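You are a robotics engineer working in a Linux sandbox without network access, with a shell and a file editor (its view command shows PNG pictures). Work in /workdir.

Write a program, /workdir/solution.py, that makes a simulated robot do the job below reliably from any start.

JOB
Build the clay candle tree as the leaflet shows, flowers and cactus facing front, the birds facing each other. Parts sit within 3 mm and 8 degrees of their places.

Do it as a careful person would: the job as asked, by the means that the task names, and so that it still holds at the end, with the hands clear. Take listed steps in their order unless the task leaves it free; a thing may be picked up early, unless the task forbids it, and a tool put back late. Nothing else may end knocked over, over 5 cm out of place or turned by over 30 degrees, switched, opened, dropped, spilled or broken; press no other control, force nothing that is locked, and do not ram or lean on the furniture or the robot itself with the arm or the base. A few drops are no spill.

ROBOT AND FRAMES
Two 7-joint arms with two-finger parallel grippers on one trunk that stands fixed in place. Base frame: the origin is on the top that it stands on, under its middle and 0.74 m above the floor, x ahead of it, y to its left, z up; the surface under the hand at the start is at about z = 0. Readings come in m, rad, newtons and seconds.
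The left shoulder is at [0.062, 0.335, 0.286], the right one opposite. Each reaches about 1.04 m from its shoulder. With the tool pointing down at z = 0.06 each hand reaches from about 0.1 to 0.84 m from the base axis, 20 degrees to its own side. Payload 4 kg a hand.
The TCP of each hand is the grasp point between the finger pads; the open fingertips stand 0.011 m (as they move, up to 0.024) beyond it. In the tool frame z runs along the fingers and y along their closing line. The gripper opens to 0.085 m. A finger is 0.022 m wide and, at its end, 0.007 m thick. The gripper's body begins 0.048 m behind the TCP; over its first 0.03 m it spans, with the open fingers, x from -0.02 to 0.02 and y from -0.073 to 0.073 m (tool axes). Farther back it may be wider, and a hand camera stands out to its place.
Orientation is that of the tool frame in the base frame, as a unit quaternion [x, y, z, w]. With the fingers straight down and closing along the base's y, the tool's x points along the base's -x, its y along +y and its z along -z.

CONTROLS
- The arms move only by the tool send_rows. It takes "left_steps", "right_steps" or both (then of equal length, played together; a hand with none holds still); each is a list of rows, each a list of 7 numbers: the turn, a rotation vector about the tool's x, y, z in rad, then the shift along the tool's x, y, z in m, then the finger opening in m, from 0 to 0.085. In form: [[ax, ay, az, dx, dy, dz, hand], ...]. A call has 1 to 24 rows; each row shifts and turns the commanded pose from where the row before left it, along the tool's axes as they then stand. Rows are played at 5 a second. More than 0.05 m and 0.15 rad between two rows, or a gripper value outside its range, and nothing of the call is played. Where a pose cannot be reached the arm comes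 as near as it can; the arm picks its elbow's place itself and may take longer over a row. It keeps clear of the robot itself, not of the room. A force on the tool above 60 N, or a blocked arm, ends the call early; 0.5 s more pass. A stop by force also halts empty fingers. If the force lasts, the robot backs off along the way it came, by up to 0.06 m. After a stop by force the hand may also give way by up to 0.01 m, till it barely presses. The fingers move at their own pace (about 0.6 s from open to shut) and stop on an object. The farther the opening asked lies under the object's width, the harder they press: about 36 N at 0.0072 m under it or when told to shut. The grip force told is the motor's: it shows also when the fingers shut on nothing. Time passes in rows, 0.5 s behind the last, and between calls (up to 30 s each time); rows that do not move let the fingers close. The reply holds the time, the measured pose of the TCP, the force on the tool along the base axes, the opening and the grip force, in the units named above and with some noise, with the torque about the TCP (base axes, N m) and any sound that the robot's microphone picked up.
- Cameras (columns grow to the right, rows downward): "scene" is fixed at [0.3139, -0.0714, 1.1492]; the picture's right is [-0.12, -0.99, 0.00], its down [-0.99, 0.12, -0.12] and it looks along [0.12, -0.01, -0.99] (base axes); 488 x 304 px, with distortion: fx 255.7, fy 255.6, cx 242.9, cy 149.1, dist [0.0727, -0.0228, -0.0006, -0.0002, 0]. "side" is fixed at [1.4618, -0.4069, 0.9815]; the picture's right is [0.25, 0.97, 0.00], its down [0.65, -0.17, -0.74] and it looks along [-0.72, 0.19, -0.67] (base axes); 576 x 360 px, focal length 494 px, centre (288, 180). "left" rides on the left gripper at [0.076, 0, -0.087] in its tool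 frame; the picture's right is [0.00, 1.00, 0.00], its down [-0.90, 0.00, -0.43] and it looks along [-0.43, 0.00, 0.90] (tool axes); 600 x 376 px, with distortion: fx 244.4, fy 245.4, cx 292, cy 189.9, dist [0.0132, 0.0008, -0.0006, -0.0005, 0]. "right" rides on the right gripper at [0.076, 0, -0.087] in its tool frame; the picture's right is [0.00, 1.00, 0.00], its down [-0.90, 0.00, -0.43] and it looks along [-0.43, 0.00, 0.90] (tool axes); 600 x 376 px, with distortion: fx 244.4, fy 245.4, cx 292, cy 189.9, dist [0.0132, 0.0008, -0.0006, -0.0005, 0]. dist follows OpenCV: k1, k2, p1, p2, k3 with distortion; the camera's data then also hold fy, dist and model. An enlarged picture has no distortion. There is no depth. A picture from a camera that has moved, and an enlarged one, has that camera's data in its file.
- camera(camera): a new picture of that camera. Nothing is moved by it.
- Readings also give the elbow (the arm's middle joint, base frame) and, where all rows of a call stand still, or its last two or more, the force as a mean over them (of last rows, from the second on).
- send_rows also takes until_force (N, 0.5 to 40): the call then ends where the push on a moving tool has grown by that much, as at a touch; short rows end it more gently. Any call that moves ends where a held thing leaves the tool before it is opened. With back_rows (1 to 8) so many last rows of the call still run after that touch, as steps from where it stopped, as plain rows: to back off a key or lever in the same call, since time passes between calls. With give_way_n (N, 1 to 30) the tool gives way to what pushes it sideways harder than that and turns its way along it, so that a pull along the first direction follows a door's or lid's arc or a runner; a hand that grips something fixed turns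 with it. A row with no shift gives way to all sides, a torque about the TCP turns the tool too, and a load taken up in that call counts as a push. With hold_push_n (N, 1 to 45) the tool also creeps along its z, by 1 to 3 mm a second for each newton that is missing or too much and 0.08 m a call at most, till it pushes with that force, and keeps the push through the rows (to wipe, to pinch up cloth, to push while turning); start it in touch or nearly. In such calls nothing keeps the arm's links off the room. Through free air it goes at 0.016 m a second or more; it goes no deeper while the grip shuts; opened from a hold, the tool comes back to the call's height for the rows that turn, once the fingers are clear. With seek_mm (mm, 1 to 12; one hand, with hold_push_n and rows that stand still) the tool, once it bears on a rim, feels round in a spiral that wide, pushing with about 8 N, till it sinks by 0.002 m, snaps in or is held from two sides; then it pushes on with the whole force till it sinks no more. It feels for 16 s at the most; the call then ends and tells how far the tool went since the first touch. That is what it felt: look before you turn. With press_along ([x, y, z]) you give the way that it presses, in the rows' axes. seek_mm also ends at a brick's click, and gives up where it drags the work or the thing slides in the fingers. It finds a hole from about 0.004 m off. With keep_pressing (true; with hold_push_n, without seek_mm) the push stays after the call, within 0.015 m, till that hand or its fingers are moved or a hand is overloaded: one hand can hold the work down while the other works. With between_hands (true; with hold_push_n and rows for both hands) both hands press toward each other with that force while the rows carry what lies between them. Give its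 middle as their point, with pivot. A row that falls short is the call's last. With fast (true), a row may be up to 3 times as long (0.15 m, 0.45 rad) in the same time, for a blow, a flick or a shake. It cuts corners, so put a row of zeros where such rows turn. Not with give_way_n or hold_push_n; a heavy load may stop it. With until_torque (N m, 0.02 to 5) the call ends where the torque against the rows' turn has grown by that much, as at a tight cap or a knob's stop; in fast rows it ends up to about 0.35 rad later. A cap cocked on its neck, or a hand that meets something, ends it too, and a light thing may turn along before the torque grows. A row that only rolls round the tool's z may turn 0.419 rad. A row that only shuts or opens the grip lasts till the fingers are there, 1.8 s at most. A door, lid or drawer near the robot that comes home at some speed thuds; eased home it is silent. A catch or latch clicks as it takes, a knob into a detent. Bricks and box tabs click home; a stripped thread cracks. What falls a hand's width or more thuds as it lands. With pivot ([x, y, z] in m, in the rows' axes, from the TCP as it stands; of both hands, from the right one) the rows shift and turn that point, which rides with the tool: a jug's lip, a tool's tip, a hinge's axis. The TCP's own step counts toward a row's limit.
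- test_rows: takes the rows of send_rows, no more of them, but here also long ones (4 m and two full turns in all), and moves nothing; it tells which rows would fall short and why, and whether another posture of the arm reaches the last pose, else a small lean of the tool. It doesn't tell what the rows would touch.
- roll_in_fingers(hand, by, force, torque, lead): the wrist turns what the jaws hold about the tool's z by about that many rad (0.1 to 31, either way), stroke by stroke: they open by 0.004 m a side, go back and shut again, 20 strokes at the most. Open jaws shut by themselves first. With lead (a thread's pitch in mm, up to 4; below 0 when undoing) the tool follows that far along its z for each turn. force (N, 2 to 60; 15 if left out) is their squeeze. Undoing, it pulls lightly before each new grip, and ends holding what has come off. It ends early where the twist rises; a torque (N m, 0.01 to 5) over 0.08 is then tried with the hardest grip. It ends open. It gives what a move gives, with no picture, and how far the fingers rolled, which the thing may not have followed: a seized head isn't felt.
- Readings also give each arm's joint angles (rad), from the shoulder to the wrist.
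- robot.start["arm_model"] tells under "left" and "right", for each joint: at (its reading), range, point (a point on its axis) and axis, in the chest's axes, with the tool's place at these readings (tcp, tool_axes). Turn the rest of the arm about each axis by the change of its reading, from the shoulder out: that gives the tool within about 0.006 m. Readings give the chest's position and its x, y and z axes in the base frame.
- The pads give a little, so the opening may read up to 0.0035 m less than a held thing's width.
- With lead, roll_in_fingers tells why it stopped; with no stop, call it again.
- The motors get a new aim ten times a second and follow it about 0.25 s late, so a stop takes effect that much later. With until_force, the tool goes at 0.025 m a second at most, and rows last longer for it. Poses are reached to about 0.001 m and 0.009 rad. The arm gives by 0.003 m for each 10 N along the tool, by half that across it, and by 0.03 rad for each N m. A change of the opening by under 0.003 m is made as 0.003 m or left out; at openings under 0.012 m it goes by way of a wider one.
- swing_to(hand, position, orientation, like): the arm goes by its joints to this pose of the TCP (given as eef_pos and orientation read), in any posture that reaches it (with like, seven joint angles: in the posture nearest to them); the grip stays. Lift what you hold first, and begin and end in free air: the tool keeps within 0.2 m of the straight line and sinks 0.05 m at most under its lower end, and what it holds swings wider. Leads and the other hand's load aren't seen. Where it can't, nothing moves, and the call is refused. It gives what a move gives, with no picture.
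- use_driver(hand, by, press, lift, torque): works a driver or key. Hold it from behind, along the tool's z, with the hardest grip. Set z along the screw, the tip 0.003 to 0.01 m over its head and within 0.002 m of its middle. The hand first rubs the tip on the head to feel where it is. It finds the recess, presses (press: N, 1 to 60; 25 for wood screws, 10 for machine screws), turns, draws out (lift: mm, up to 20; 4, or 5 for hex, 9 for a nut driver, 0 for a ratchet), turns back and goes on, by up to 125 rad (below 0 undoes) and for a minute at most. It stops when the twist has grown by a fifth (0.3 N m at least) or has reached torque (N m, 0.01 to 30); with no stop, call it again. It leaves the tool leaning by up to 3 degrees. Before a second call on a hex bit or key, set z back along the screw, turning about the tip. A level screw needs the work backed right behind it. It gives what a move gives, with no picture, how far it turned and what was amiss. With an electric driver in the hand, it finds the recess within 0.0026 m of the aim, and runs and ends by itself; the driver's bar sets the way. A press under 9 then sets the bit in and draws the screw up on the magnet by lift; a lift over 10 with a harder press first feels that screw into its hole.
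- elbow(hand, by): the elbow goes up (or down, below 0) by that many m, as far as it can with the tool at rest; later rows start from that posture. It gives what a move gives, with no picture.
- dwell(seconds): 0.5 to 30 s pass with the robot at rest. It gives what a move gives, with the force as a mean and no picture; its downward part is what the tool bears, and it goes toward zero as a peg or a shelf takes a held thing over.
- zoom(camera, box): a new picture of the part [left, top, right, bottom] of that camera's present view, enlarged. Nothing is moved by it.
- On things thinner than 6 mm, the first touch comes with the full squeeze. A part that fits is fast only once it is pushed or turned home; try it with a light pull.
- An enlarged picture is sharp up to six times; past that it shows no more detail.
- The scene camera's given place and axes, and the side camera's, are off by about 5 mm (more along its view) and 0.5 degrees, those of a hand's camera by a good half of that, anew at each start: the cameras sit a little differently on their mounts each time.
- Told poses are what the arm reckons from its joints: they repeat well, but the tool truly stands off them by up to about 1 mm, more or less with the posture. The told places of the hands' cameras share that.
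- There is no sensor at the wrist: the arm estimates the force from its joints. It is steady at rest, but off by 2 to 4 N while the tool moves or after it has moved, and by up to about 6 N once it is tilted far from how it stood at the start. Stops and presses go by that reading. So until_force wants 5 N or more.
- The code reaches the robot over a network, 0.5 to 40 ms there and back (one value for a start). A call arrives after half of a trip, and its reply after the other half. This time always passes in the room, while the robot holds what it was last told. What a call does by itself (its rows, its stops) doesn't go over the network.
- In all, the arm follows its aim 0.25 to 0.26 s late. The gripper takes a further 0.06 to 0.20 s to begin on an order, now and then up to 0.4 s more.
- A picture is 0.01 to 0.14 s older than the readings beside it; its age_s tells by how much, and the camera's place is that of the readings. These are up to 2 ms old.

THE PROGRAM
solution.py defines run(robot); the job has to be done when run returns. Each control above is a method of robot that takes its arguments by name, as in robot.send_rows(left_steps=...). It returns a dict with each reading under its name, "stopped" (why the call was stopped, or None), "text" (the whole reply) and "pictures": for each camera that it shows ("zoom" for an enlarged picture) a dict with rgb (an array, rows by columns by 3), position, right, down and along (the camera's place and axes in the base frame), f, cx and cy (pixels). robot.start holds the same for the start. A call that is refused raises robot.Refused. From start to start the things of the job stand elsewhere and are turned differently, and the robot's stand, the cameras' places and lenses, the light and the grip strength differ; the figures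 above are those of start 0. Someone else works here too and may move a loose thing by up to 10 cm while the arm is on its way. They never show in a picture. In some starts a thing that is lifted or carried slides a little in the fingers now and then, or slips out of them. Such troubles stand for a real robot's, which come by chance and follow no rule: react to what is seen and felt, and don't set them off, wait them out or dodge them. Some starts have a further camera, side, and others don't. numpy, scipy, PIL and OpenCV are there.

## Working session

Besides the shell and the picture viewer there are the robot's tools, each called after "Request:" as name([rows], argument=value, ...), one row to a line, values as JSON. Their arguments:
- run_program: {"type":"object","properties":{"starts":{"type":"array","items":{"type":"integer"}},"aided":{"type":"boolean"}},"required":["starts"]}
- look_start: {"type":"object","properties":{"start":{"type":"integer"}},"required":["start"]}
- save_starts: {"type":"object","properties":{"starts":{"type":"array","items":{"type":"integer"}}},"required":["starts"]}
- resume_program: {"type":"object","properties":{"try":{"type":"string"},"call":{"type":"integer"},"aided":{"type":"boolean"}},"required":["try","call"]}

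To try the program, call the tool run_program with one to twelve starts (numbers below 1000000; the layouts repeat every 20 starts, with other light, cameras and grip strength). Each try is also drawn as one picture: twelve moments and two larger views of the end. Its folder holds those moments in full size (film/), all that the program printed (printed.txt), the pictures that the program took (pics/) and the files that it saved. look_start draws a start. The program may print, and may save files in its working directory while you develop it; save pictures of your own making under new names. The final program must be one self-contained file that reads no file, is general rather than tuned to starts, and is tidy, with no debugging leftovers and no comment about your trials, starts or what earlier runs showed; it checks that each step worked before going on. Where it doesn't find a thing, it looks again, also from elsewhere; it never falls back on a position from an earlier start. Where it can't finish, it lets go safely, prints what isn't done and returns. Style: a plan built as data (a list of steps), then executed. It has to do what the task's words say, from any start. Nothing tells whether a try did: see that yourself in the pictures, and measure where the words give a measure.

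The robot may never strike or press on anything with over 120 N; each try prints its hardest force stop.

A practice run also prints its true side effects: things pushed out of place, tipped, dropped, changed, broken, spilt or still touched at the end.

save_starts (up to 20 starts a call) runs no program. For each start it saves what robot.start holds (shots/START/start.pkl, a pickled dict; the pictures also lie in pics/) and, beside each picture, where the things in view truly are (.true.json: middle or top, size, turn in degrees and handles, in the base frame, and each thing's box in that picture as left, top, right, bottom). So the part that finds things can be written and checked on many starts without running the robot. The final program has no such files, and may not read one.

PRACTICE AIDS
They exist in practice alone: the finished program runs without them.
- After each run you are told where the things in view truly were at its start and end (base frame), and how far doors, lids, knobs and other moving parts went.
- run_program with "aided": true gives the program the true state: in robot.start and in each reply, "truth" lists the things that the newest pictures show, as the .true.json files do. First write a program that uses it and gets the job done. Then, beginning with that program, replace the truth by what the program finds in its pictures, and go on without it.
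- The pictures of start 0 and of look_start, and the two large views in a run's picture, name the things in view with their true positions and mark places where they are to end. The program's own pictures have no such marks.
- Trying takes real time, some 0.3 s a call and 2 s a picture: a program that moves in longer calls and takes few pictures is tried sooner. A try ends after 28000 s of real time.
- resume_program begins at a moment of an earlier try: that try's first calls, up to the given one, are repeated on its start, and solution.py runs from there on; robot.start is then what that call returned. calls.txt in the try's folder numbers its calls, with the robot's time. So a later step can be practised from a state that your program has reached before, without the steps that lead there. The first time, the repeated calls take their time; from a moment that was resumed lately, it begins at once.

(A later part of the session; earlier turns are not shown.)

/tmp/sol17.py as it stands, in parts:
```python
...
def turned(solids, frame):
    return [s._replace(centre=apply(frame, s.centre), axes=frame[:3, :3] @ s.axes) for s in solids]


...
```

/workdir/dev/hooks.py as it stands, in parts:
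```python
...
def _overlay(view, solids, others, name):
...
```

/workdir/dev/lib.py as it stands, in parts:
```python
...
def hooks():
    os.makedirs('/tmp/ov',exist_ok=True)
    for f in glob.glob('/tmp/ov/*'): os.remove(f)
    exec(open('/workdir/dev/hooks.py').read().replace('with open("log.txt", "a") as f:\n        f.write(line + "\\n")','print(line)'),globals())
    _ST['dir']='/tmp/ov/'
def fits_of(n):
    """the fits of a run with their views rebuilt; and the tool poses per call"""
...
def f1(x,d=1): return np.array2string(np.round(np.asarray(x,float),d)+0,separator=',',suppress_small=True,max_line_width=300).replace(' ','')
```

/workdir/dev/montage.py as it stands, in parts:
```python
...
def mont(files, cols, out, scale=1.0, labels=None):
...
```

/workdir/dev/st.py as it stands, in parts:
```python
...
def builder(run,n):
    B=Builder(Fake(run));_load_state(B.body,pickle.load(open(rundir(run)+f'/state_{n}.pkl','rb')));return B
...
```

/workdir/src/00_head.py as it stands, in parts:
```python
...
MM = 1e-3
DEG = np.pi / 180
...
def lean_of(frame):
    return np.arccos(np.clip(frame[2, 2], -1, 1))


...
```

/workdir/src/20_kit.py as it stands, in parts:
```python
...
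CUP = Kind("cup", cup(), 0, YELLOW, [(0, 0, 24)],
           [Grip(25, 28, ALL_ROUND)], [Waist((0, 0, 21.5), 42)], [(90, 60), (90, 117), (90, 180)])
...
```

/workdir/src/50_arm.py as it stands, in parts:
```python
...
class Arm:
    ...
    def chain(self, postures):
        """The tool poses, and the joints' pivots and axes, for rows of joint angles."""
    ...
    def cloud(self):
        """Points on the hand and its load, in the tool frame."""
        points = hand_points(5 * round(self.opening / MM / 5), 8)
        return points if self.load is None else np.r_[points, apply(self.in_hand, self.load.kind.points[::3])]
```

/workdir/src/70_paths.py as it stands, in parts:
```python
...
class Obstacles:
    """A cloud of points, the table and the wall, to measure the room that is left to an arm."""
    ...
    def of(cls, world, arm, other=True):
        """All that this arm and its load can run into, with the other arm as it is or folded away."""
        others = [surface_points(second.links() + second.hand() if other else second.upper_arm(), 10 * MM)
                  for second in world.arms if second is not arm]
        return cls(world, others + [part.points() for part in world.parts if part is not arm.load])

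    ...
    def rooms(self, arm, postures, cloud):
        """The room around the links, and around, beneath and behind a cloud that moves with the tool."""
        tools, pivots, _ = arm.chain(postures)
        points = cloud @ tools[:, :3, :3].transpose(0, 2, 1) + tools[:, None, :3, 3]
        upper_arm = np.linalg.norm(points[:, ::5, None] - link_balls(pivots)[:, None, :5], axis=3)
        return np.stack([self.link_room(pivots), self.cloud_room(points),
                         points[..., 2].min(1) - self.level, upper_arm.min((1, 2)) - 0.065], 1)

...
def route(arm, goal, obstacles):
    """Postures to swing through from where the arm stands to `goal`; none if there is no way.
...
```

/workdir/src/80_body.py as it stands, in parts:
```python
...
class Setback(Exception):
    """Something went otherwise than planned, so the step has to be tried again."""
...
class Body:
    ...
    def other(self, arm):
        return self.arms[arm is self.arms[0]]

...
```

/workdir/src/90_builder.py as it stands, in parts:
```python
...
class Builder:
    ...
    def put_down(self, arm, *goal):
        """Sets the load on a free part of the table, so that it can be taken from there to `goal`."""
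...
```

```bash
cd /workdir; awk '$1>=194' runs/019_start21/log.txt | cut -c1-190 | head -70
```

```text
 194  347.6 RESULT pineapple ok 85 | lying: clay bird:134
 194  347.6 STEP cactus cpu 110
 194  347.6   grip r 0 -> 0.0 drift [0.,0.,0.][0.,0.,0.]
 195  353.5   swing l [-0.2,0.45,0.,1.2,0.,1.5,2.56] off 0.02 [544.,427.,330.]
 196  356.8   swing r [0.15,0.57,0.03,1.36,-0.01,1.21,-0.21] off 0.01 [577.,-262.,218.]
 197  360.0   swing r [1.06,0.7,0.,1.52,-0.,0.92,0.51] off 0.01 [314.,123.,108.]
 197  360.0   swing r [1.06,0.7,0.,1.52,-0.,0.92,0.51] off 0.01 [314.,123.,108.]
 198  361.1   grip r 0.033 -> 0.0329 drift [-0.,0.3,-0.1][0.,0.,0.]
 200  361.1   fit cactus 1 agree 0.99 moved [0.3,0.1,0.][0.,-0.,-9.5] at [314.3,124.1,0.] yaw 80.5 lean 0.0
 200  361.1   fit cactus 1 agree 1.00 moved [0.,-0.9,0.][0.,0.,-9.6] at [314.3,124.1,0.] yaw 80.4 lean 0.0
 200  361.1   fit cactus 1 agree 0.27 moved [-7.3,-0.5,3.7][-0.2,8.5,1.4] at [312.,133.7,13.] yaw -166.1 lean 100.2
 200  361.1   grip r 0.033 -> 0.0329 drift [0.,0.,0.][0.,0.,0.]
 201  363.7   straight r 0.8 err [0.3,-0.7,-0.4] [-0.1,0.1,-0.2] F [0.7,-2.2,1.1] 
 202  367.5   straight r 81.1 err [-0.,-0.1,0.3] [-0.1,0.1,-0.2] F [4.5,-0.5,2.8] {'until_force': 8}
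 203  368.4   grip r 0 -> 0.0199 drift [0.,0.,0.2][0.,0.,0.]
 204  368.4   fit cactus 1 agree 0.94 moved [0.3,-0.1,0.][-0.,0.,0.2] at [314.5,124.3,0.1] yaw 80.7 lean 0.0
 205  370.1   straight r 81.4 err [0.2,-0.7,0.3] [-0.1,0.1,-0.1] F [1.4,-1.4,-0.1] 
 206  375.6   swing r [0.29,0.73,0.01,1.28,-0.36,1.36,0.46] off 0.01 [517.,-87.,182.]
 207  378.2   swing r [-0.49,0.99,0.,1.22,-0.75,1.39,0.71] off 0.02 [612.,-387.,119.]
 208  379.5   straight r 65.6 err [-0.1,0.3,-0.3] [0.1,-0.3,-0.1] F [2.6,-2.6,0.8] 
 208  379.5 NOTE DROP cactus [614.,-367.,35.]
 210  381.9 EVENT clay cactus [612.,-367.,30.] -> [612.,-360.,28.] yaw -8.0 -8.0 tilt 45
 211  383.4 EVENT clay cactus [612.,-360.,28.] -> [612.,-361.,114.] yaw -8.0 -8.0 tilt 45
 211  383.4   straight r 86.4 err [-0.1,-0.6,-0.1] [-0.,-0.2,-0.] F [2.1,0.4,-0.5] 
 211  383.4 NOTE put_down cactus 0
 212  387.0 EVENT clay cactus [612.,-361.,114.] -> [603.,-364.,123.] yaw -8.0 14.0 tilt 34
 212  387.0   swing r [-0.41,0.88,-0.02,1.18,-0.54,1.4,0.91] off 0.01 [605.,-384.,154.]
 213  390.3 EVENT clay cactus [603.,-364.,123.] -> [650.,-404.,71.] yaw 14.0 94.0 tilt 4
 213  390.3   swing r [-0.12,0.85,0.,1.21,0.,1.09,1.77] off 0.01 [648.,-403.,108.]
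 214  390.3   in hand [0.4,0.2,26.9] change [0.,0.,0.][0.,0.,0.] true - foot [-0.3,-0.3,0.8] yaw -0.3 tilt 0 alike 0.21
 215  390.3   notice +pineapple[651,-413]0.43
 215  390.3 SETBACK the place is taken
 215  390.3 NOTE put_down cactus 0
 216  395.7 EVENT clay cactus [650.,-405.,71.] -> [575.,-258.,92.] yaw 94.0 119.0 tilt 4
 216  395.7   swing r [0.14,0.67,0.,1.5,0.,0.97,1.94] off 0.03 [574.,-256.,129.]
 217  396.9 EVENT clay cactus [575.,-258.,92.] -> [509.,-193.,71.] yaw 119.0 135.0 tilt 4
 217  396.9   swing r [0.3,0.6,0.,1.72,0.01,0.82,2.04] off 0.01 [508.,-192.,108.]
 218  396.9   in hand [-1.5,0.3,30.3] change [-1.9,-0.,-3.3][0.1,4.1,-1.2] true - foot [-0.3,-0.3,0.8] yaw -0.3 tilt 0 alike 0.28
 219  398.8 EVENT clay cactus [509.,-193.,71.] -> [508.,-190.,75.] yaw 135.0 135.0 tilt 7
 219  398.8   swing r [0.26,0.62,0.,1.68,-0.07,0.88,2.16] off 0.01 [508.,-192.,112.]
 220  398.8   in hand [-6.3,0.,25.7] change [-5.2,0.2,4.2][-0.1,10.5,0.1] true - foot [-0.3,-0.3,0.8] yaw -0.3 tilt 0 alike 0.27
 221  400.9 EVENT clay cactus [508.,-190.,75.] -> [503.,-185.,72.] yaw 135.0 135.0 tilt 18
 221  400.9   swing r [0.17,0.69,0.,1.57,-0.23,1.04,2.34] off 0.01 [508.,-191.,108.]
 222  400.9   in hand [-6.3,0.,25.7] change [0.,0.,0.][0.,0.,0.] true - foot [-0.3,-0.3,0.8] yaw -0.3 tilt 0 alike 0.21
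 223  400.9   notice +pineapple[504,-183]0.53
 223  400.9 SETBACK the place is taken
 223  400.9 NOTE put_down cactus 0
 224  407.0 EVENT clay cactus [503.,-185.,71.] -> [395.,10.,92.] yaw 135.0 148.0 tilt 18
 224  407.0   swing r [0.62,0.65,-0.,1.59,-0.27,1.02,2.11] off 0.05 [401.,6.,128.]
 225  408.4 EVENT clay cactus [395.,10.,92.] -> [288.,96.,72.] yaw 148.0 155.0 tilt 18
 225  408.4   swing r [0.9,0.67,0.,1.63,-0.31,0.93,2.01] off 0.05 [295.,92.,108.]
 226  408.4   in hand [-6.1,-0.3,25.8] change [0.2,0.3,0.][0.2,-0.5,-1.1] true - foot [-0.3,-0.3,0.8] yaw -0.3 tilt 0 alike 0.26
 227  408.4   notice +pineapple[288,97]0.50
 227  408.4 SETBACK the place is taken
 227  408.4 RESULT cactus STUCK
 227  408.4 NOTE put_down cactus 0
 228  414.0 EVENT clay cactus [289.,96.,72.] -> [307.,78.,82.] yaw 155.0 166.0 tilt 18
 228  414.0   swing r [0.85,0.67,-0.03,1.58,-0.24,1.01,2.17] off 0.06 [314.,76.,118.]
 229  415.3 EVENT clay cactus [307.,78.,82.] -> [324.,58.,73.] yaw 166.0 176.0 tilt 21
 229  415.3 NOTE miss cactus[331,56]0.60
 229  415.3 SETBACK the part slipped out
 229  415.3 END cpu 133
```

```bash
cd /workdir; awk '$1>=356 && $1<=450' runs/019_start26/log.txt | grep -v -E "swing|straight|grip" | cut -c1-170 | head -70
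```

```text
 356  721.7 NOTE miss yellow_flower[88,-105]0.60L
 356  721.7 SETBACK the part slipped out
 359  728.8   notice +yellow_flower[81,-105]0.48L
 364  739.1   fit yellow flower 1 agree 0.20 moved [1.2,0.2,-1.2][1.1,-1.,-0.2] at [82.9,-102.1,11.7] yaw 68.5 lean 97.9
 364  739.1   fit yellow flower 1 agree 0.35 moved [0.2,-1.5,-0.1][0.,-0.,-9.9] at [69.1,-92.3,-0.1] yaw 147.6 lean 0.0
 364  739.1   fit yellow flower 1 agree 0.21 moved [-2.6,0.6,-3.7][-0.2,9.7,1.4] at [82.,-103.2,11.7] yaw 57.7 lean 99.2
 364  739.1 NOTE miss yellow_flower[81,-103]0.60L
 364  739.1 SETBACK the yellow flower is not where it was
 372  765.5   notice +yellow_flower[85,-104]0.55L
 379  786.0   fit yellow flower 1 agree 0.18 moved [1.5,-0.4,2.5][1.6,-1.,-0.3] at [82.9,-101.9,11.8] yaw 68.5 lean 97.4
 379  786.0   fit yellow flower 1 agree 0.30 moved [-3.3,-0.5,0.1][0.,0.1,-10.6] at [71.1,-93.3,0.1] yaw 146.9 lean 0.1
 379  786.0   fit yellow flower 1 agree 0.26 moved [-3.3,0.4,-2.4][0.,11.9,1.8] at [81.9,-103.2,11.7] yaw 55.5 lean 99.0
 379  786.0 NOTE miss yellow_flower[85,-104]0.55L
 379  786.0 SETBACK the yellow flower is not where it was
 385  819.2   notice +yellow_flower[82,-106]0.39L
 393  844.5   fit yellow flower 1 agree 0.21 moved [-1.7,-0.3,2.4][1.,-0.2,0.1] at [81.,-104.1,11.7] yaw 45.2 lean 98.0
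 393  844.5   fit yellow flower 1 agree 0.22 moved [-3.7,0.3,0.1][-0.1,0.,11.7] at [69.6,-97.3,0.1] yaw 146.7 lean 0.1
 393  844.5   fit yellow flower 1 agree 0.24 moved [1.2,1.2,-7.1][0.3,-8.4,-1.1] at [81.4,-103.1,11.7] yaw 53.4 lean 98.7
 393  844.5 NOTE miss yellow_flower[84,-105]0.55L
 393  844.5 SETBACK the yellow flower is not where it was
 398  856.5   notice +yellow_flower[82,-105]0.56L
 403  871.2   fit yellow flower 1 agree 0.22 moved [0.1,-0.1,1.][1.,0.6,0.2] at [81.4,-104.6,11.7] yaw 44.4 lean 98.0
 403  871.2   fit yellow flower 1 agree 0.30 moved [-1.5,1.1,-0.1][0.,-0.,10.3] at [67.4,-96.7,-0.1] yaw 145.3 lean 0.0
 403  871.2   fit yellow flower 1 agree 0.22 moved [0.9,1.2,-6.8][0.1,-8.8,-1.4] at [81.6,-103.3,11.7] yaw 54.0 lean 98.9
 403  871.2 NOTE miss yellow_flower[82,-105]0.56L
 403  871.2 SETBACK the yellow flower is not where it was
 405  877.7   notice +yellow_flower[67,-94]0.38
 407  877.7 RESULT yellow flower ok 99! 99! 99! 99! | lying: yellow clay flower:78 clay bird:93
 407  877.7 STEP cup cpu 315
 413  890.5   fit cup 1 agree 0.90 moved [-0.8,0.2,-0.2][-0.,-0.1,0.] at [457.7,-192.1,-0.2] yaw 0.0 lean 0.1
 413  890.5   fit cup 1 agree 0.90 moved [-0.2,0.5,-0.2][-0.,-0.1,0.] at [457.7,-192.1,-0.2] yaw 0.0 lean 0.1
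 413  890.5   fit cup 1 agree 0.35 moved [-1.2,0.5,1.1][1.8,3.,-1.8] at [451.1,-175.,7.9] yaw -161.0 lean 58.2
 413  890.5   fit cup 1 agree 0.58 moved [-2.2,-0.5,0.7][-5.7,6.2,3.6] at [474.1,-194.,28.5] yaw 82.9 lean 122.7
 413  890.5   fit cup 1 agree 0.95 moved [0.,0.1,-0.3][1.9,0.3,-1.2] at [453.9,-191.2,36.3] yaw -88.8 lean 178.1
 417  896.5   fit cup 1 agree 0.81 moved [0.2,-0.1,0.4][0.,0.,0.] at [457.8,-192.2,0.2] yaw 0.0 lean 0.1
 421  907.3 NOTE DROP cup [404.,-217.,35.]
 423  909.8 NOTE miss cup[404,-216]0.60L
 423  909.8 SETBACK the part slipped out
 428  922.2   notice +cup[403,-233]0.60L
 435  930.8   fit cup 1 agree 0.52 moved [-0.6,0.,0.1][0.2,0.9,0.7] at [403.8,-230.9,28.4] yaw 178.9 lean 116.8
 435  930.8   fit cup 1 agree 0.23 moved [-1.6,2.2,-0.1][-0.,0.,0.] at [403.3,-248.7,-0.1] yaw -0.0 lean 0.1
 435  930.8   fit cup 1 agree 0.26 moved [-1.9,-0.6,-0.6][-2.4,1.2,-0.6] at [419.7,-238.8,8.] yaw 111.2 lean 62.4
 435  930.8   fit cup 1 agree 0.51 moved [-0.1,-0.3,0.7][0.1,0.7,0.5] at [403.8,-230.7,28.3] yaw 179.1 lean 116.9
 435  930.8   fit cup 1 agree 0.59 moved [0.6,0.6,-0.2][1.2,1.7,-1.6] at [403.3,-243.,36.2] yaw -88.4 lean 177.9
 439  940.1   fit cup 1 agree 0.08 moved [2.2,4.5,0.5][-0.3,-1.2,-0.8] at [401.1,-238.6,35.5] yaw -179.2 lean 177.2
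 439  940.1   fit cup 1 agree 0.09 moved [1.2,-0.7,1.][-0.,0.,0.] at [441.7,-243.7,1.] yaw -0.0 lean 0.0
 439  940.1   fit cup 1 agree 0.25 moved [-9.8,0.6,0.6][-1.5,4.1,-2.1] at [437.5,-269.6,7.6] yaw 17.9 lean 61.5
 439  940.1   fit cup 1 agree 0.36 moved [1.4,2.,-5.5][0.6,20.9,10.4] at [404.1,-232.8,29.1] yaw -158.3 lean 116.4
 439  940.1   fit cup 1 agree 0.05 moved [2.7,8.8,0.][-0.3,-0.8,-17.4] at [408.6,-249.6,36.] yaw -72.6 lean 179.1
 439  940.1 NOTE miss cup[403,-243]0.60L
 439  940.1 SETBACK the cup is not where it was
 441  946.1   notice +cup[402,-230]0.60L
 446  952.8   fit cup 1 agree 0.51 moved [0.4,0.1,-0.3][-0.2,1.,0.8] at [403.8,-230.,28.4] yaw 178.7 lean 117.2
 446  952.8   fit cup 1 agree 0.22 moved [1.5,2.2,-0.2][-0.1,-0.,0.] at [403.4,-247.8,-0.2] yaw 0.0 lean 0.1
 446  952.8   fit cup 1 agree 0.22 moved [1.4,-0.5,-0.6][-1.2,-1.5,0.5] at [388.9,-237.6,7.9] yaw -111.0 lean 61.2
 446  952.8   fit cup 1 agree 0.49 moved [-0.3,-0.6,1.1][0.3,0.9,0.7] at [403.7,-230.4,28.4] yaw 178.9 lean 116.7
 446  952.8   fit cup 1 agree 0.56 moved [0.5,0.2,-0.2][0.6,1.9,-10.1] at [403.3,-242.3,36.2] yaw -79.9 lean 178.0
 449  957.6   fit cup 1 agree 0.29 moved [0.5,2.4,-0.2][3.,5.4,-8.1] at [402.8,-239.9,36.3] yaw -172.2 lean 173.2
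 449  957.6   fit cup 1 agree 0.19 moved [-6.8,8.4,0.][-0.,0.,0.] at [407.4,-265.6,0.] yaw -0.0 lean 0.0
 449  957.6   fit cup 1 agree 0.21 moved [24.6,0.5,1.6][-0.9,-20.8,11.5] at [414.9,-238.7,8.2] yaw 136.3 lean 60.9
 449  957.6   fit cup 1 agree 0.17 moved [11.2,0.9,-1.9][-0.1,-9.6,-4.8] at [415.1,-242.1,28.5] yaw 145.8 lean 117.1
 449  957.6   fit cup 1 agree 0.15 moved [-12.4,2.,-0.2][-0.9,0.2,2.2] at [404.8,-243.9,36.2] yaw -92.2 lean 179.1
 449  957.6 NOTE miss cup[403,-242]0.60L
 449  957.6 SETBACK the cup is not where it was
```

```bash
cd /workdir; ls runs/019_start26/pics | awk -F_ '$1>=411 && $1<=450' | grep png | tr '\n' ' '; cat dev/montage.py; cat dev/lib.py | head -60
```

```text
412_left.png 413_zoom.png 417_right.png 424_left.png 425_zoom.png 431_right.png 432_zoom.png 439_left.png 440_zoom.png 444_left.png 445_zoom.png 449_left.png 450_zoom.png import cv2, numpy as np, sys
def mont(files, cols, out, scale=1.0, labels=None):
    ims=[]
    for i,f in enumerate(files):
        im=cv2.imread(f) if isinstance(f,str) else f
        im=cv2.resize(im,None,fx=scale,fy=scale,interpolation=cv2.INTER_AREA if scale<1 else cv2.INTER_CUBIC)
        lab=labels[i] if labels else (f if isinstance(f,str) else str(i))
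        cv2.putText(im,lab[-40:],(3,12),0,0.4,(0,0,0),3);cv2.putText(im,lab[-40:],(3,12),0,0.4,(255,255,255),1)
        ims.append(im)
    h=max(i.shape[0] for i in ims);w=max(i.shape[1] for i in ims)
    rows=(len(ims)+cols-1)//cols
    M=np.zeros((rows*h,cols*w,3),np.uint8)
    for i,im in enumerate(ims):
        r,c=divmod(i,cols);M[r*h:r*h+im.shape[0],c*w:c*w+im.shape[1]]=im
    cv2.imwrite(out,M)
if __name__=='__main__':
    mont(sys.argv[4:],int(sys.argv[2]),sys.argv[1],float(sys.argv[3]))
import glob,sys
sys.path.insert(0,'/workdir/dev')
from common import loadpic,load,truth
from montage import mont
for _f in sorted(glob.glob('/workdir/src/*.py')):
    exec(compile(open(_f).read(),_f,'exec'),globals())
NM={'clay tree foot':'foot','clay cactus':'cactus','clay pineapple':'pineapple','yellow clay flower':'yellow flower','pink clay flower':'pink flower','clay bird':'bird','candle cup':'cup','red candle':'candle'}
KN={k.name:k for k in KIT}
def edge_overlay(im,view,solids,col=(0,255,255),scale=1):
    v=View(view.frame,view.focal*scale,view.centre*scale,view.size*scale)
    d,w=render(v,solids)
    e=(w!=np.roll(w,1,0))|(w!=np.roll(w,1,1))
    im[e]=col
    return im

import pickle,os,re,time
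def rundir(n):
    a,*b=str(n).split('.')
    return glob.glob(f'/workdir/runs/{int(a):03d}_'+(f'start{b[0]}' if b else '*'))[0]
def start_of(n):
    r=rundir(n)
    st=pickle.load(open(r+'/start.pkl','rb')) if os.path.exists(r+'/start.pkl') else dict(load(int(r.split('start')[-1])))
    st['pictures']={os.path.basename(f)[4:-4]:loadpic(f) for f in glob.glob(r+'/pics/000_*.png')}
    return st
def calls_of(n):
    """yields (call number, name, kw, reply with pictures)"""
    r=rundir(n);files=[f for f in sorted(glob.glob(r+'/pics/*.png'),key=lambda f:int(os.path.basename(f).split('_')[0])) if not os.path.basename(f).startswith('000_')];i=0;c=0
    for name,kw,rep in pickle.load(open(r+'/replies.pkl','rb')):
        if isinstance(rep,str): yield c,name,kw,rep;continue
        c+=1
        if name in('camera','zoom'):
            f=files[i];i+=1;rep['file']=f
        yield c,name,kw,rep
class Fake:
    class Refused(Exception): pass
    def __init__(s,n): s.start=start_of(n)
def replay(n,upto=10**9):
    """yields (call, body, camera, is_zoom, picture loader)"""
    b=Body(Fake(n))
    for cam in('scene','left','right'): b.world.find_furniture(b.wide(cam,b.robot.start['pictures'][cam]))
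    for c,name,kw,rep in calls_of(n):
        if c>upto: break
        if isinstance(rep,str): continue
        if 'left_eef_pos' in rep:
            for a in b.arms: a.read(rep)
        if 'file' in rep and rep['file'] is not None: yield c,b,kw['camera'],name=='zoom',(lambda f=rep['file']:loadpic(f))
def hooks():
    os.makedirs('/tmp/ov',exist_ok=True)
    for f in glob.glob('/tmp/ov/*'): os.remove(f)
    exec(open('/workdir/dev/hooks.py').read().replace('with open("log.txt", "a") as f:\n        f.write(line + "\\n")','print(line)'),globals())
    _ST['dir']='/tmp/ov/'
def fits_of(n):
    """the fits of a run with their views rebuilt; and the tool poses per call"""
    files={};reps={}
    for c,name,kw,rep in calls_of(n):
        if isinstance(rep,str): continue
        reps[c]=(name,kw,rep)
        if 'file' in rep: files[c]=rep['file']
    def mk(v):
        frame,focal,centre,size,grey,robot,call=v
```

```bash
cd /workdir; for p in 23:344 24:102 26:179 26:325; do s=${p%:*}; n=${p#*:}; echo "== $p"; awk -v n=$n '$1>=n-4 && $1<=n' runs/019_start$s/log.txt | cut -c1-150 | tail -7; done; cat dev/st.py dev/rt.py
```

```text
== 23:344
 341  631.7   straight l 57.2 err [-0.5,-0.2,-0.] [0.,-0.,0.1] F [-0.1,-2.2,-2.6] {'until_force': 8}
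 342  633.3   grip l 0 -> 0.0381 drift [0.4,-0.,-0.2][0.,0.,0.]
 343  633.3   fit tall bead 1 agree 0.60 moved [-0.3,-0.9,0.5][-0.6,-0.,2.3] at [459.9,-233.7,20.] yaw -27.9 lean 90.2
 344  634.7   straight l 57.8 err [-1.,0.3,-0.] [0.3,-0.,0.] F [-0.7,-0.6,-2.6] 
 344  634.7 NOTE put_down tall bead 0
 344  634.7 SETBACK there is no free way
 344  634.7 NOTE put_down tall bead 0
== 24:102
  99  182.2   straight l 37.8 err [0.2,0.1,0.2] [-0.,0.,0.1] F [-2.,-2.2,0.2] {'until_force': 8}
 100  183.2   grip l 0 -> 0.018 drift [0.,-0.,0.1][0.,0.,0.]
 101  183.2   fit candle 1 agree 0.78 moved [-0.,-0.5,0.8][-0.1,-0.1,3.6] at [156.2,-44.5,9.5] yaw -92.3 lean 90.2
 102  184.3   straight l 37.6 err [-0.5,0.1,0.9] [-0.,-0.1,0.1] F [-1.1,-1.7,-1.4] 
 102  184.3 NOTE put_down candle 0
 102  184.3 SETBACK there is no free way
 102  184.3 NOTE put_down candle 0
== 26:179
 176  297.3   straight r 38.3 err [-0.5,0.1,-0.] [-0.1,-0.1,-0.] F [0.,0.7,-0.2] {'until_force': 8}
 177  298.4   grip r 0 -> 0.0178 drift [0.,0.,0.][0.,0.,0.]
 178  298.4   fit candle 1 agree 0.85 moved [-0.2,-0.3,0.8][-0.,-0.1,0.7] at [480.4,-283.8,9.2] yaw -62.9 lean 90.3
 179  299.6   straight r 37.8 err [0.4,-0.1,0.6] [-0.1,-0.2,-0.] F [0.5,-0.1,-0.7] 
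 179  299.6 NOTE put_down candle 0
 179  299.6 SETBACK there is no free way
 179  299.6 NOTE put_down candle 0
== 26:325
 324  616.0   fit tall bead 1 agree 0.76 moved [-0.1,-0.3,0.2][-0.4,0.1,-1.5] at [90.4,-155.9,19.2] yaw -26.3 lean 90.0
 325  617.4   straight r 57.8 err [0.1,-0.4,0.1] [-0.1,-0.1,-0.] F [1.,0.7,-1.9] 
 325  617.4 NOTE put_down tall bead 0
 325  617.4 SETBACK there is no free way
 325  617.4 NOTE put_down tall bead 0
 325  617.4 SETBACK there is no free way
 325  617.4 NOTE put_down tall bead 0
from lib import *
exec(open('/workdir/dev/state.py').read())
def builder(run,n):
    B=Builder(Fake(run));_load_state(B.body,pickle.load(open(rundir(run)+f'/state_{n}.pkl','rb')));return B
if __name__=='__main__':
  for run,n in(('16.47',164),('16.45',496)):
    B=builder(run,n);w=B.world
    arm=next(a for a in B.arms if a.load);part=arm.load
    tool=inverse(arm.in_hand)
    print(run,part.kind.name,'tool in part',f1(tool[:3,3]/MM),'z',f1(tool[:3,2],2),'y',f1(tool[:3,1],2),'x',f1(tool[:3,0],2),'width',arm.width)
    t=time.time();S=stands_for(w,arm);print(len(S),time.time()-t)
    width=arm.width
    for frame in S[:12]:
        site=Site(w,part,frame,holds_now(arm,[0],range(width,73,7)),[arm])
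        print(f1(frame[:3,3]/MM),'lean %.1f'%(lean_of(frame)/DEG),len(site.ways),[f1(site.room(x)/MM) for x in site.ways],'pad',f1(site.pad_level/MM),'low',f1(apply(site.tools[0],hand_points(width+OPENING_PLAY,3.5))[:,2].min()/MM))
from st import *
for run,n in(('16.54',98),('16.51',389),('16.52',427),('16.55',91),('16.58',132),('16.59',225),('16.59',534)):
    B=builder(run,n);w=B.world
    arm=next(a for a in B.arms if a.shunned);o=B.body.other(arm);goal=arm.shunned[-1]
    for other in(True,False)[run=='16.58':]:
        ob=Obstacles.of(w,arm,other);out=[]
        for k in range(3):
            arm.shunned=[goal]*k;t=time.time();r=route(arm,goal,ob)
            out.append('%d/%.1f/z%.0f/%.1fs'%(len(r),sum(effort(a,b) for a,b in zip([arm.joints]+r,r)),arm.chain(np.array(r+[goal]))[0][:,2,3].max()/MM,time.time()-t))
        print(run,n,'%.1f'%effort(arm.joints,goal),other,*out,flush=True)
```

```bash
cd /workdir; R=runs/019_start26; ./py dev/montage.py /tmp/m.png 3 0.8 $R/ov_0413_cup.jpg $R/pics/432_zoom.png $R/pics/440_zoom.png $R/ov_0435_cup.jpg $R/ov_0364_yellow_flower.jpg $R/pics/445_zoom.png; cat > dev/t34.py <<'E'
from st import *
for run,n in(('19.23',344),('19.24',102),('19.26',179),('19.26',325)):
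    B=builder(run,n);w=B.world
    arm=next(a for a in B.arms if a.load);o=B.body.other(arm);goal=arm.shunned[-1]
    print(run,n,f1(arm.joints,2),f1(goal,2))
    arm.shunned=[]
    old=B.body.travel
    def tr(arm,goal,*l):
        ob=Obstacles.of(w,arm,False)
        print(' goal',f1(goal,2),'rooms',f1(ob.rooms(arm,np.array([arm.joints,goal]),arm.cloud())/MM),'tool',f1(arm.tool[:3,3]/MM),f1(arm.chain(goal[None])[0][0,:3,3]/MM),'route',len(route(arm,goal,ob)))
        raise Setback('x')
    B.body.travel=tr
    try: B.put_down(arm)
    except Setback as e: print(e)
E
cd dev; ../py t34.py
```

```text
19.23 344 [0.72,1.,-0.02,1.03,-0.46,1.05,-1.59] [2.34,1.16,0.6,1.49]
 goal [2.34,1.16,0.6,1.49,0.51,1.19,-2.31] rooms [[31.9,30.,-9.5,270.7],
[12.9,30.,-6.,238.9]] tool [474.9,-203.9,92.5] [109.6,-150.6,95.5] route 0
x
19.24 102 [0.99,0.69,-0.02,1.83,-0.36,0.86,-0.7] [2.64,1.07,0.,1.42]
 goal [2.64,1.07,0.,1.42,1.03,1.5,-2.55] rooms [[38.8,30.,-29.,232.7],
[31.8,30.,17.2,210.6]] tool [195.7,-46.,66.1] [-206.1,-114.2,126.1] route 0
x
19.26 179 [0.2,0.87,0.,1.4,0.1,1.22,0.22] [2.34,1.21,0.,1.02]
 goal [2.34,1.21,0.,1.02,0.81,1.83,-2.48] rooms [[35.3,30.,-29.4,241.3],
[30.3,30.,17.2,173.1]] tool [516.6,-265.8,65.8] [-102.4,144.8,125.6] route 0
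x
19.26 325 [1.23,0.49,-0.03,2.2,-0.06,0.88,-0.1] [2.42,1.02,0.,1.52]
 goal [2.33,1.27,0.,0.84,0.78,1.79,-2.38] rooms [[40.8,30.,-9.7,152.7],
[34.5,30.,-4.,192.8]] tool [105.5,-126.,92.4] [-132.8,180.5,99.4] route 0
x
```

View /tmp/m.png

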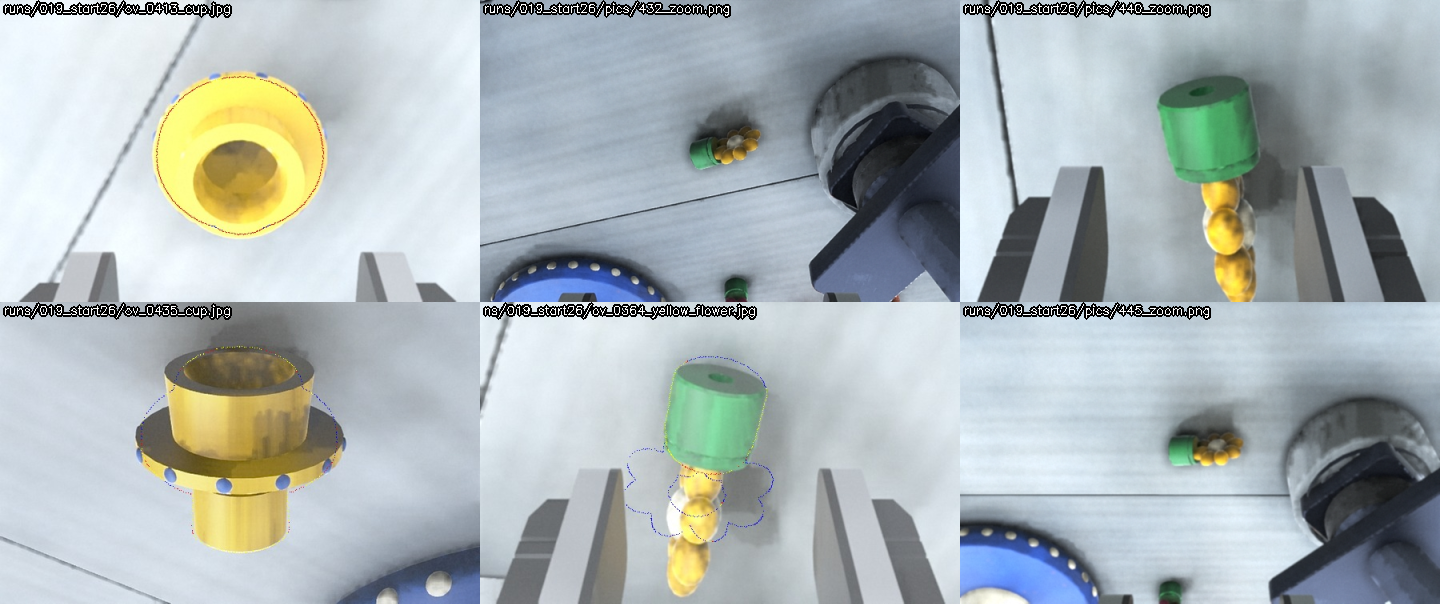

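```bash
cd /workdir; sed -n 60,90p dev/lib.py; cat > dev/t35.py <<'E'
from lib import *
hooks()
ims=[]
for run in ('19.26','19.24','19.27','19.23'):
    F=fits_of(run)
    if isinstance(F,tuple): F=F[0]
    k=0
    for f in F:
        n,name,views,solids,guess,free,others,reaches,res,agree=f
        if name=='cup' and abs(lean_of(res)/DEG-117)<2.5 and agree>0.45 and k<3:
            views=views() if callable(views) else views
            _overlay(views[-1],turned(CUP.solids,res),others,f'/tmp/ov/{run}_{n}_{agree:.2f}.jpg');ims.append(f'/tmp/ov/{run}_{n}_{agree:.2f}.jpg');k+=1
mont(ims,4,'/tmp/m.png',0.7)
E
cd dev; ../py t35.py
```

```text
        frame,focal,centre,size,grey,robot,call=v
        rgb=View.of(loadpic(files[call])).rgb
        return View(frame,focal,centre,size,rgb,grey,[Solid(*s) for s in robot])
    out=[]
    for c,name,views,solids,guess,free,others,reaches,p,agree in pickle.load(open(rundir(n)+'/fits.pkl','rb')):
        out.append(dict(c=c,name=name,views=(lambda views=views:[mk(v) for v in views]),solids=[Solid(*s) for s in solids],guess=guess,free=free,others=[Solid(*s) for s in others],reaches=reaches,pose=p,agree=agree))
    return out,reps
def tool_of(reps,c,side):
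    while side+'_eef_pos' not in reps[c][2]: c-=1
    r=reps[c][2];return pose(r[side+'_eef_pos'],Rotation.from_quat(r[side+'_orientation']).as_matrix())
def f1(x,d=1): return np.array2string(np.round(np.asarray(x,float),d)+0,separator=',',suppress_small=True,max_line_width=300).replace(' ','')Traceback (most recent call last):
  File "/workdir/dev/t35.py", line 13, in <module>
    mont(ims,4,'/tmp/m.png',0.7)
    ~~~~^^^^^^^^^^^^^^^^^^^^^^^^
  File "/workdir/dev/montage.py", line 10, in mont
    h=max(i.shape[0] for i in ims);w=max(i.shape[1] for i in ims)
ValueError: max() iterable argument is empty
```

```bash
cd /workdir; cat > dev/t35.py <<'E'
from lib import *
hooks()
ims=[]
for run in ('19.26','19.24','19.27','19.23'):
    F=fits_of(run)[0]
    k=0
    for f in F:
        if f['name']=='cup' and abs(lean_of(f['pose'])/DEG-117)<2.5 and f['agree']>0.45 and k<3 and f['c']!=locals().get('lc'):
            lc=f['c'];fn=f"/tmp/ov/{run}_{f['c']}_{f['agree']:.2f}.jpg"
            _overlay(f['views']()[-1],turned(CUP.solids,f['pose']),f['others'],fn);ims.append(fn);k+=1
mont(ims,4,'/tmp/m.png',0.7)
E
cd dev; ../py t35.py
```

```text
Traceback (most recent call last):
  File "/workdir/dev/t35.py", line 10, in <module>
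    _overlay(f['views']()[-1],turned(CUP.solids,f['pose']),f['others'],fn);ims.append(fn);k+=1
    ^^^^^^^^
NameError: name '_overlay' is not defined
```

View /tmp/m.png

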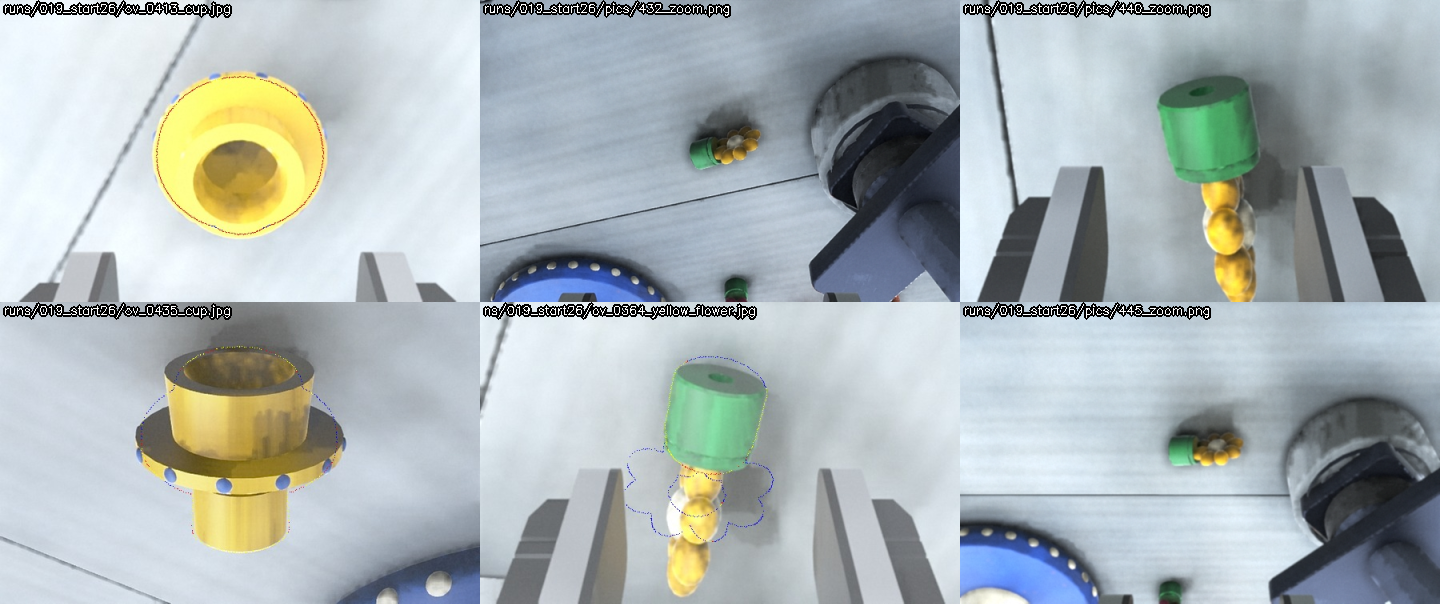

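```bash
cd /workdir; sed -i 's/^hooks()/hooks();import lib;_overlay=lib._overlay/' dev/t35.py; cd dev; ../py t35.py
```

```text
(no output)
```

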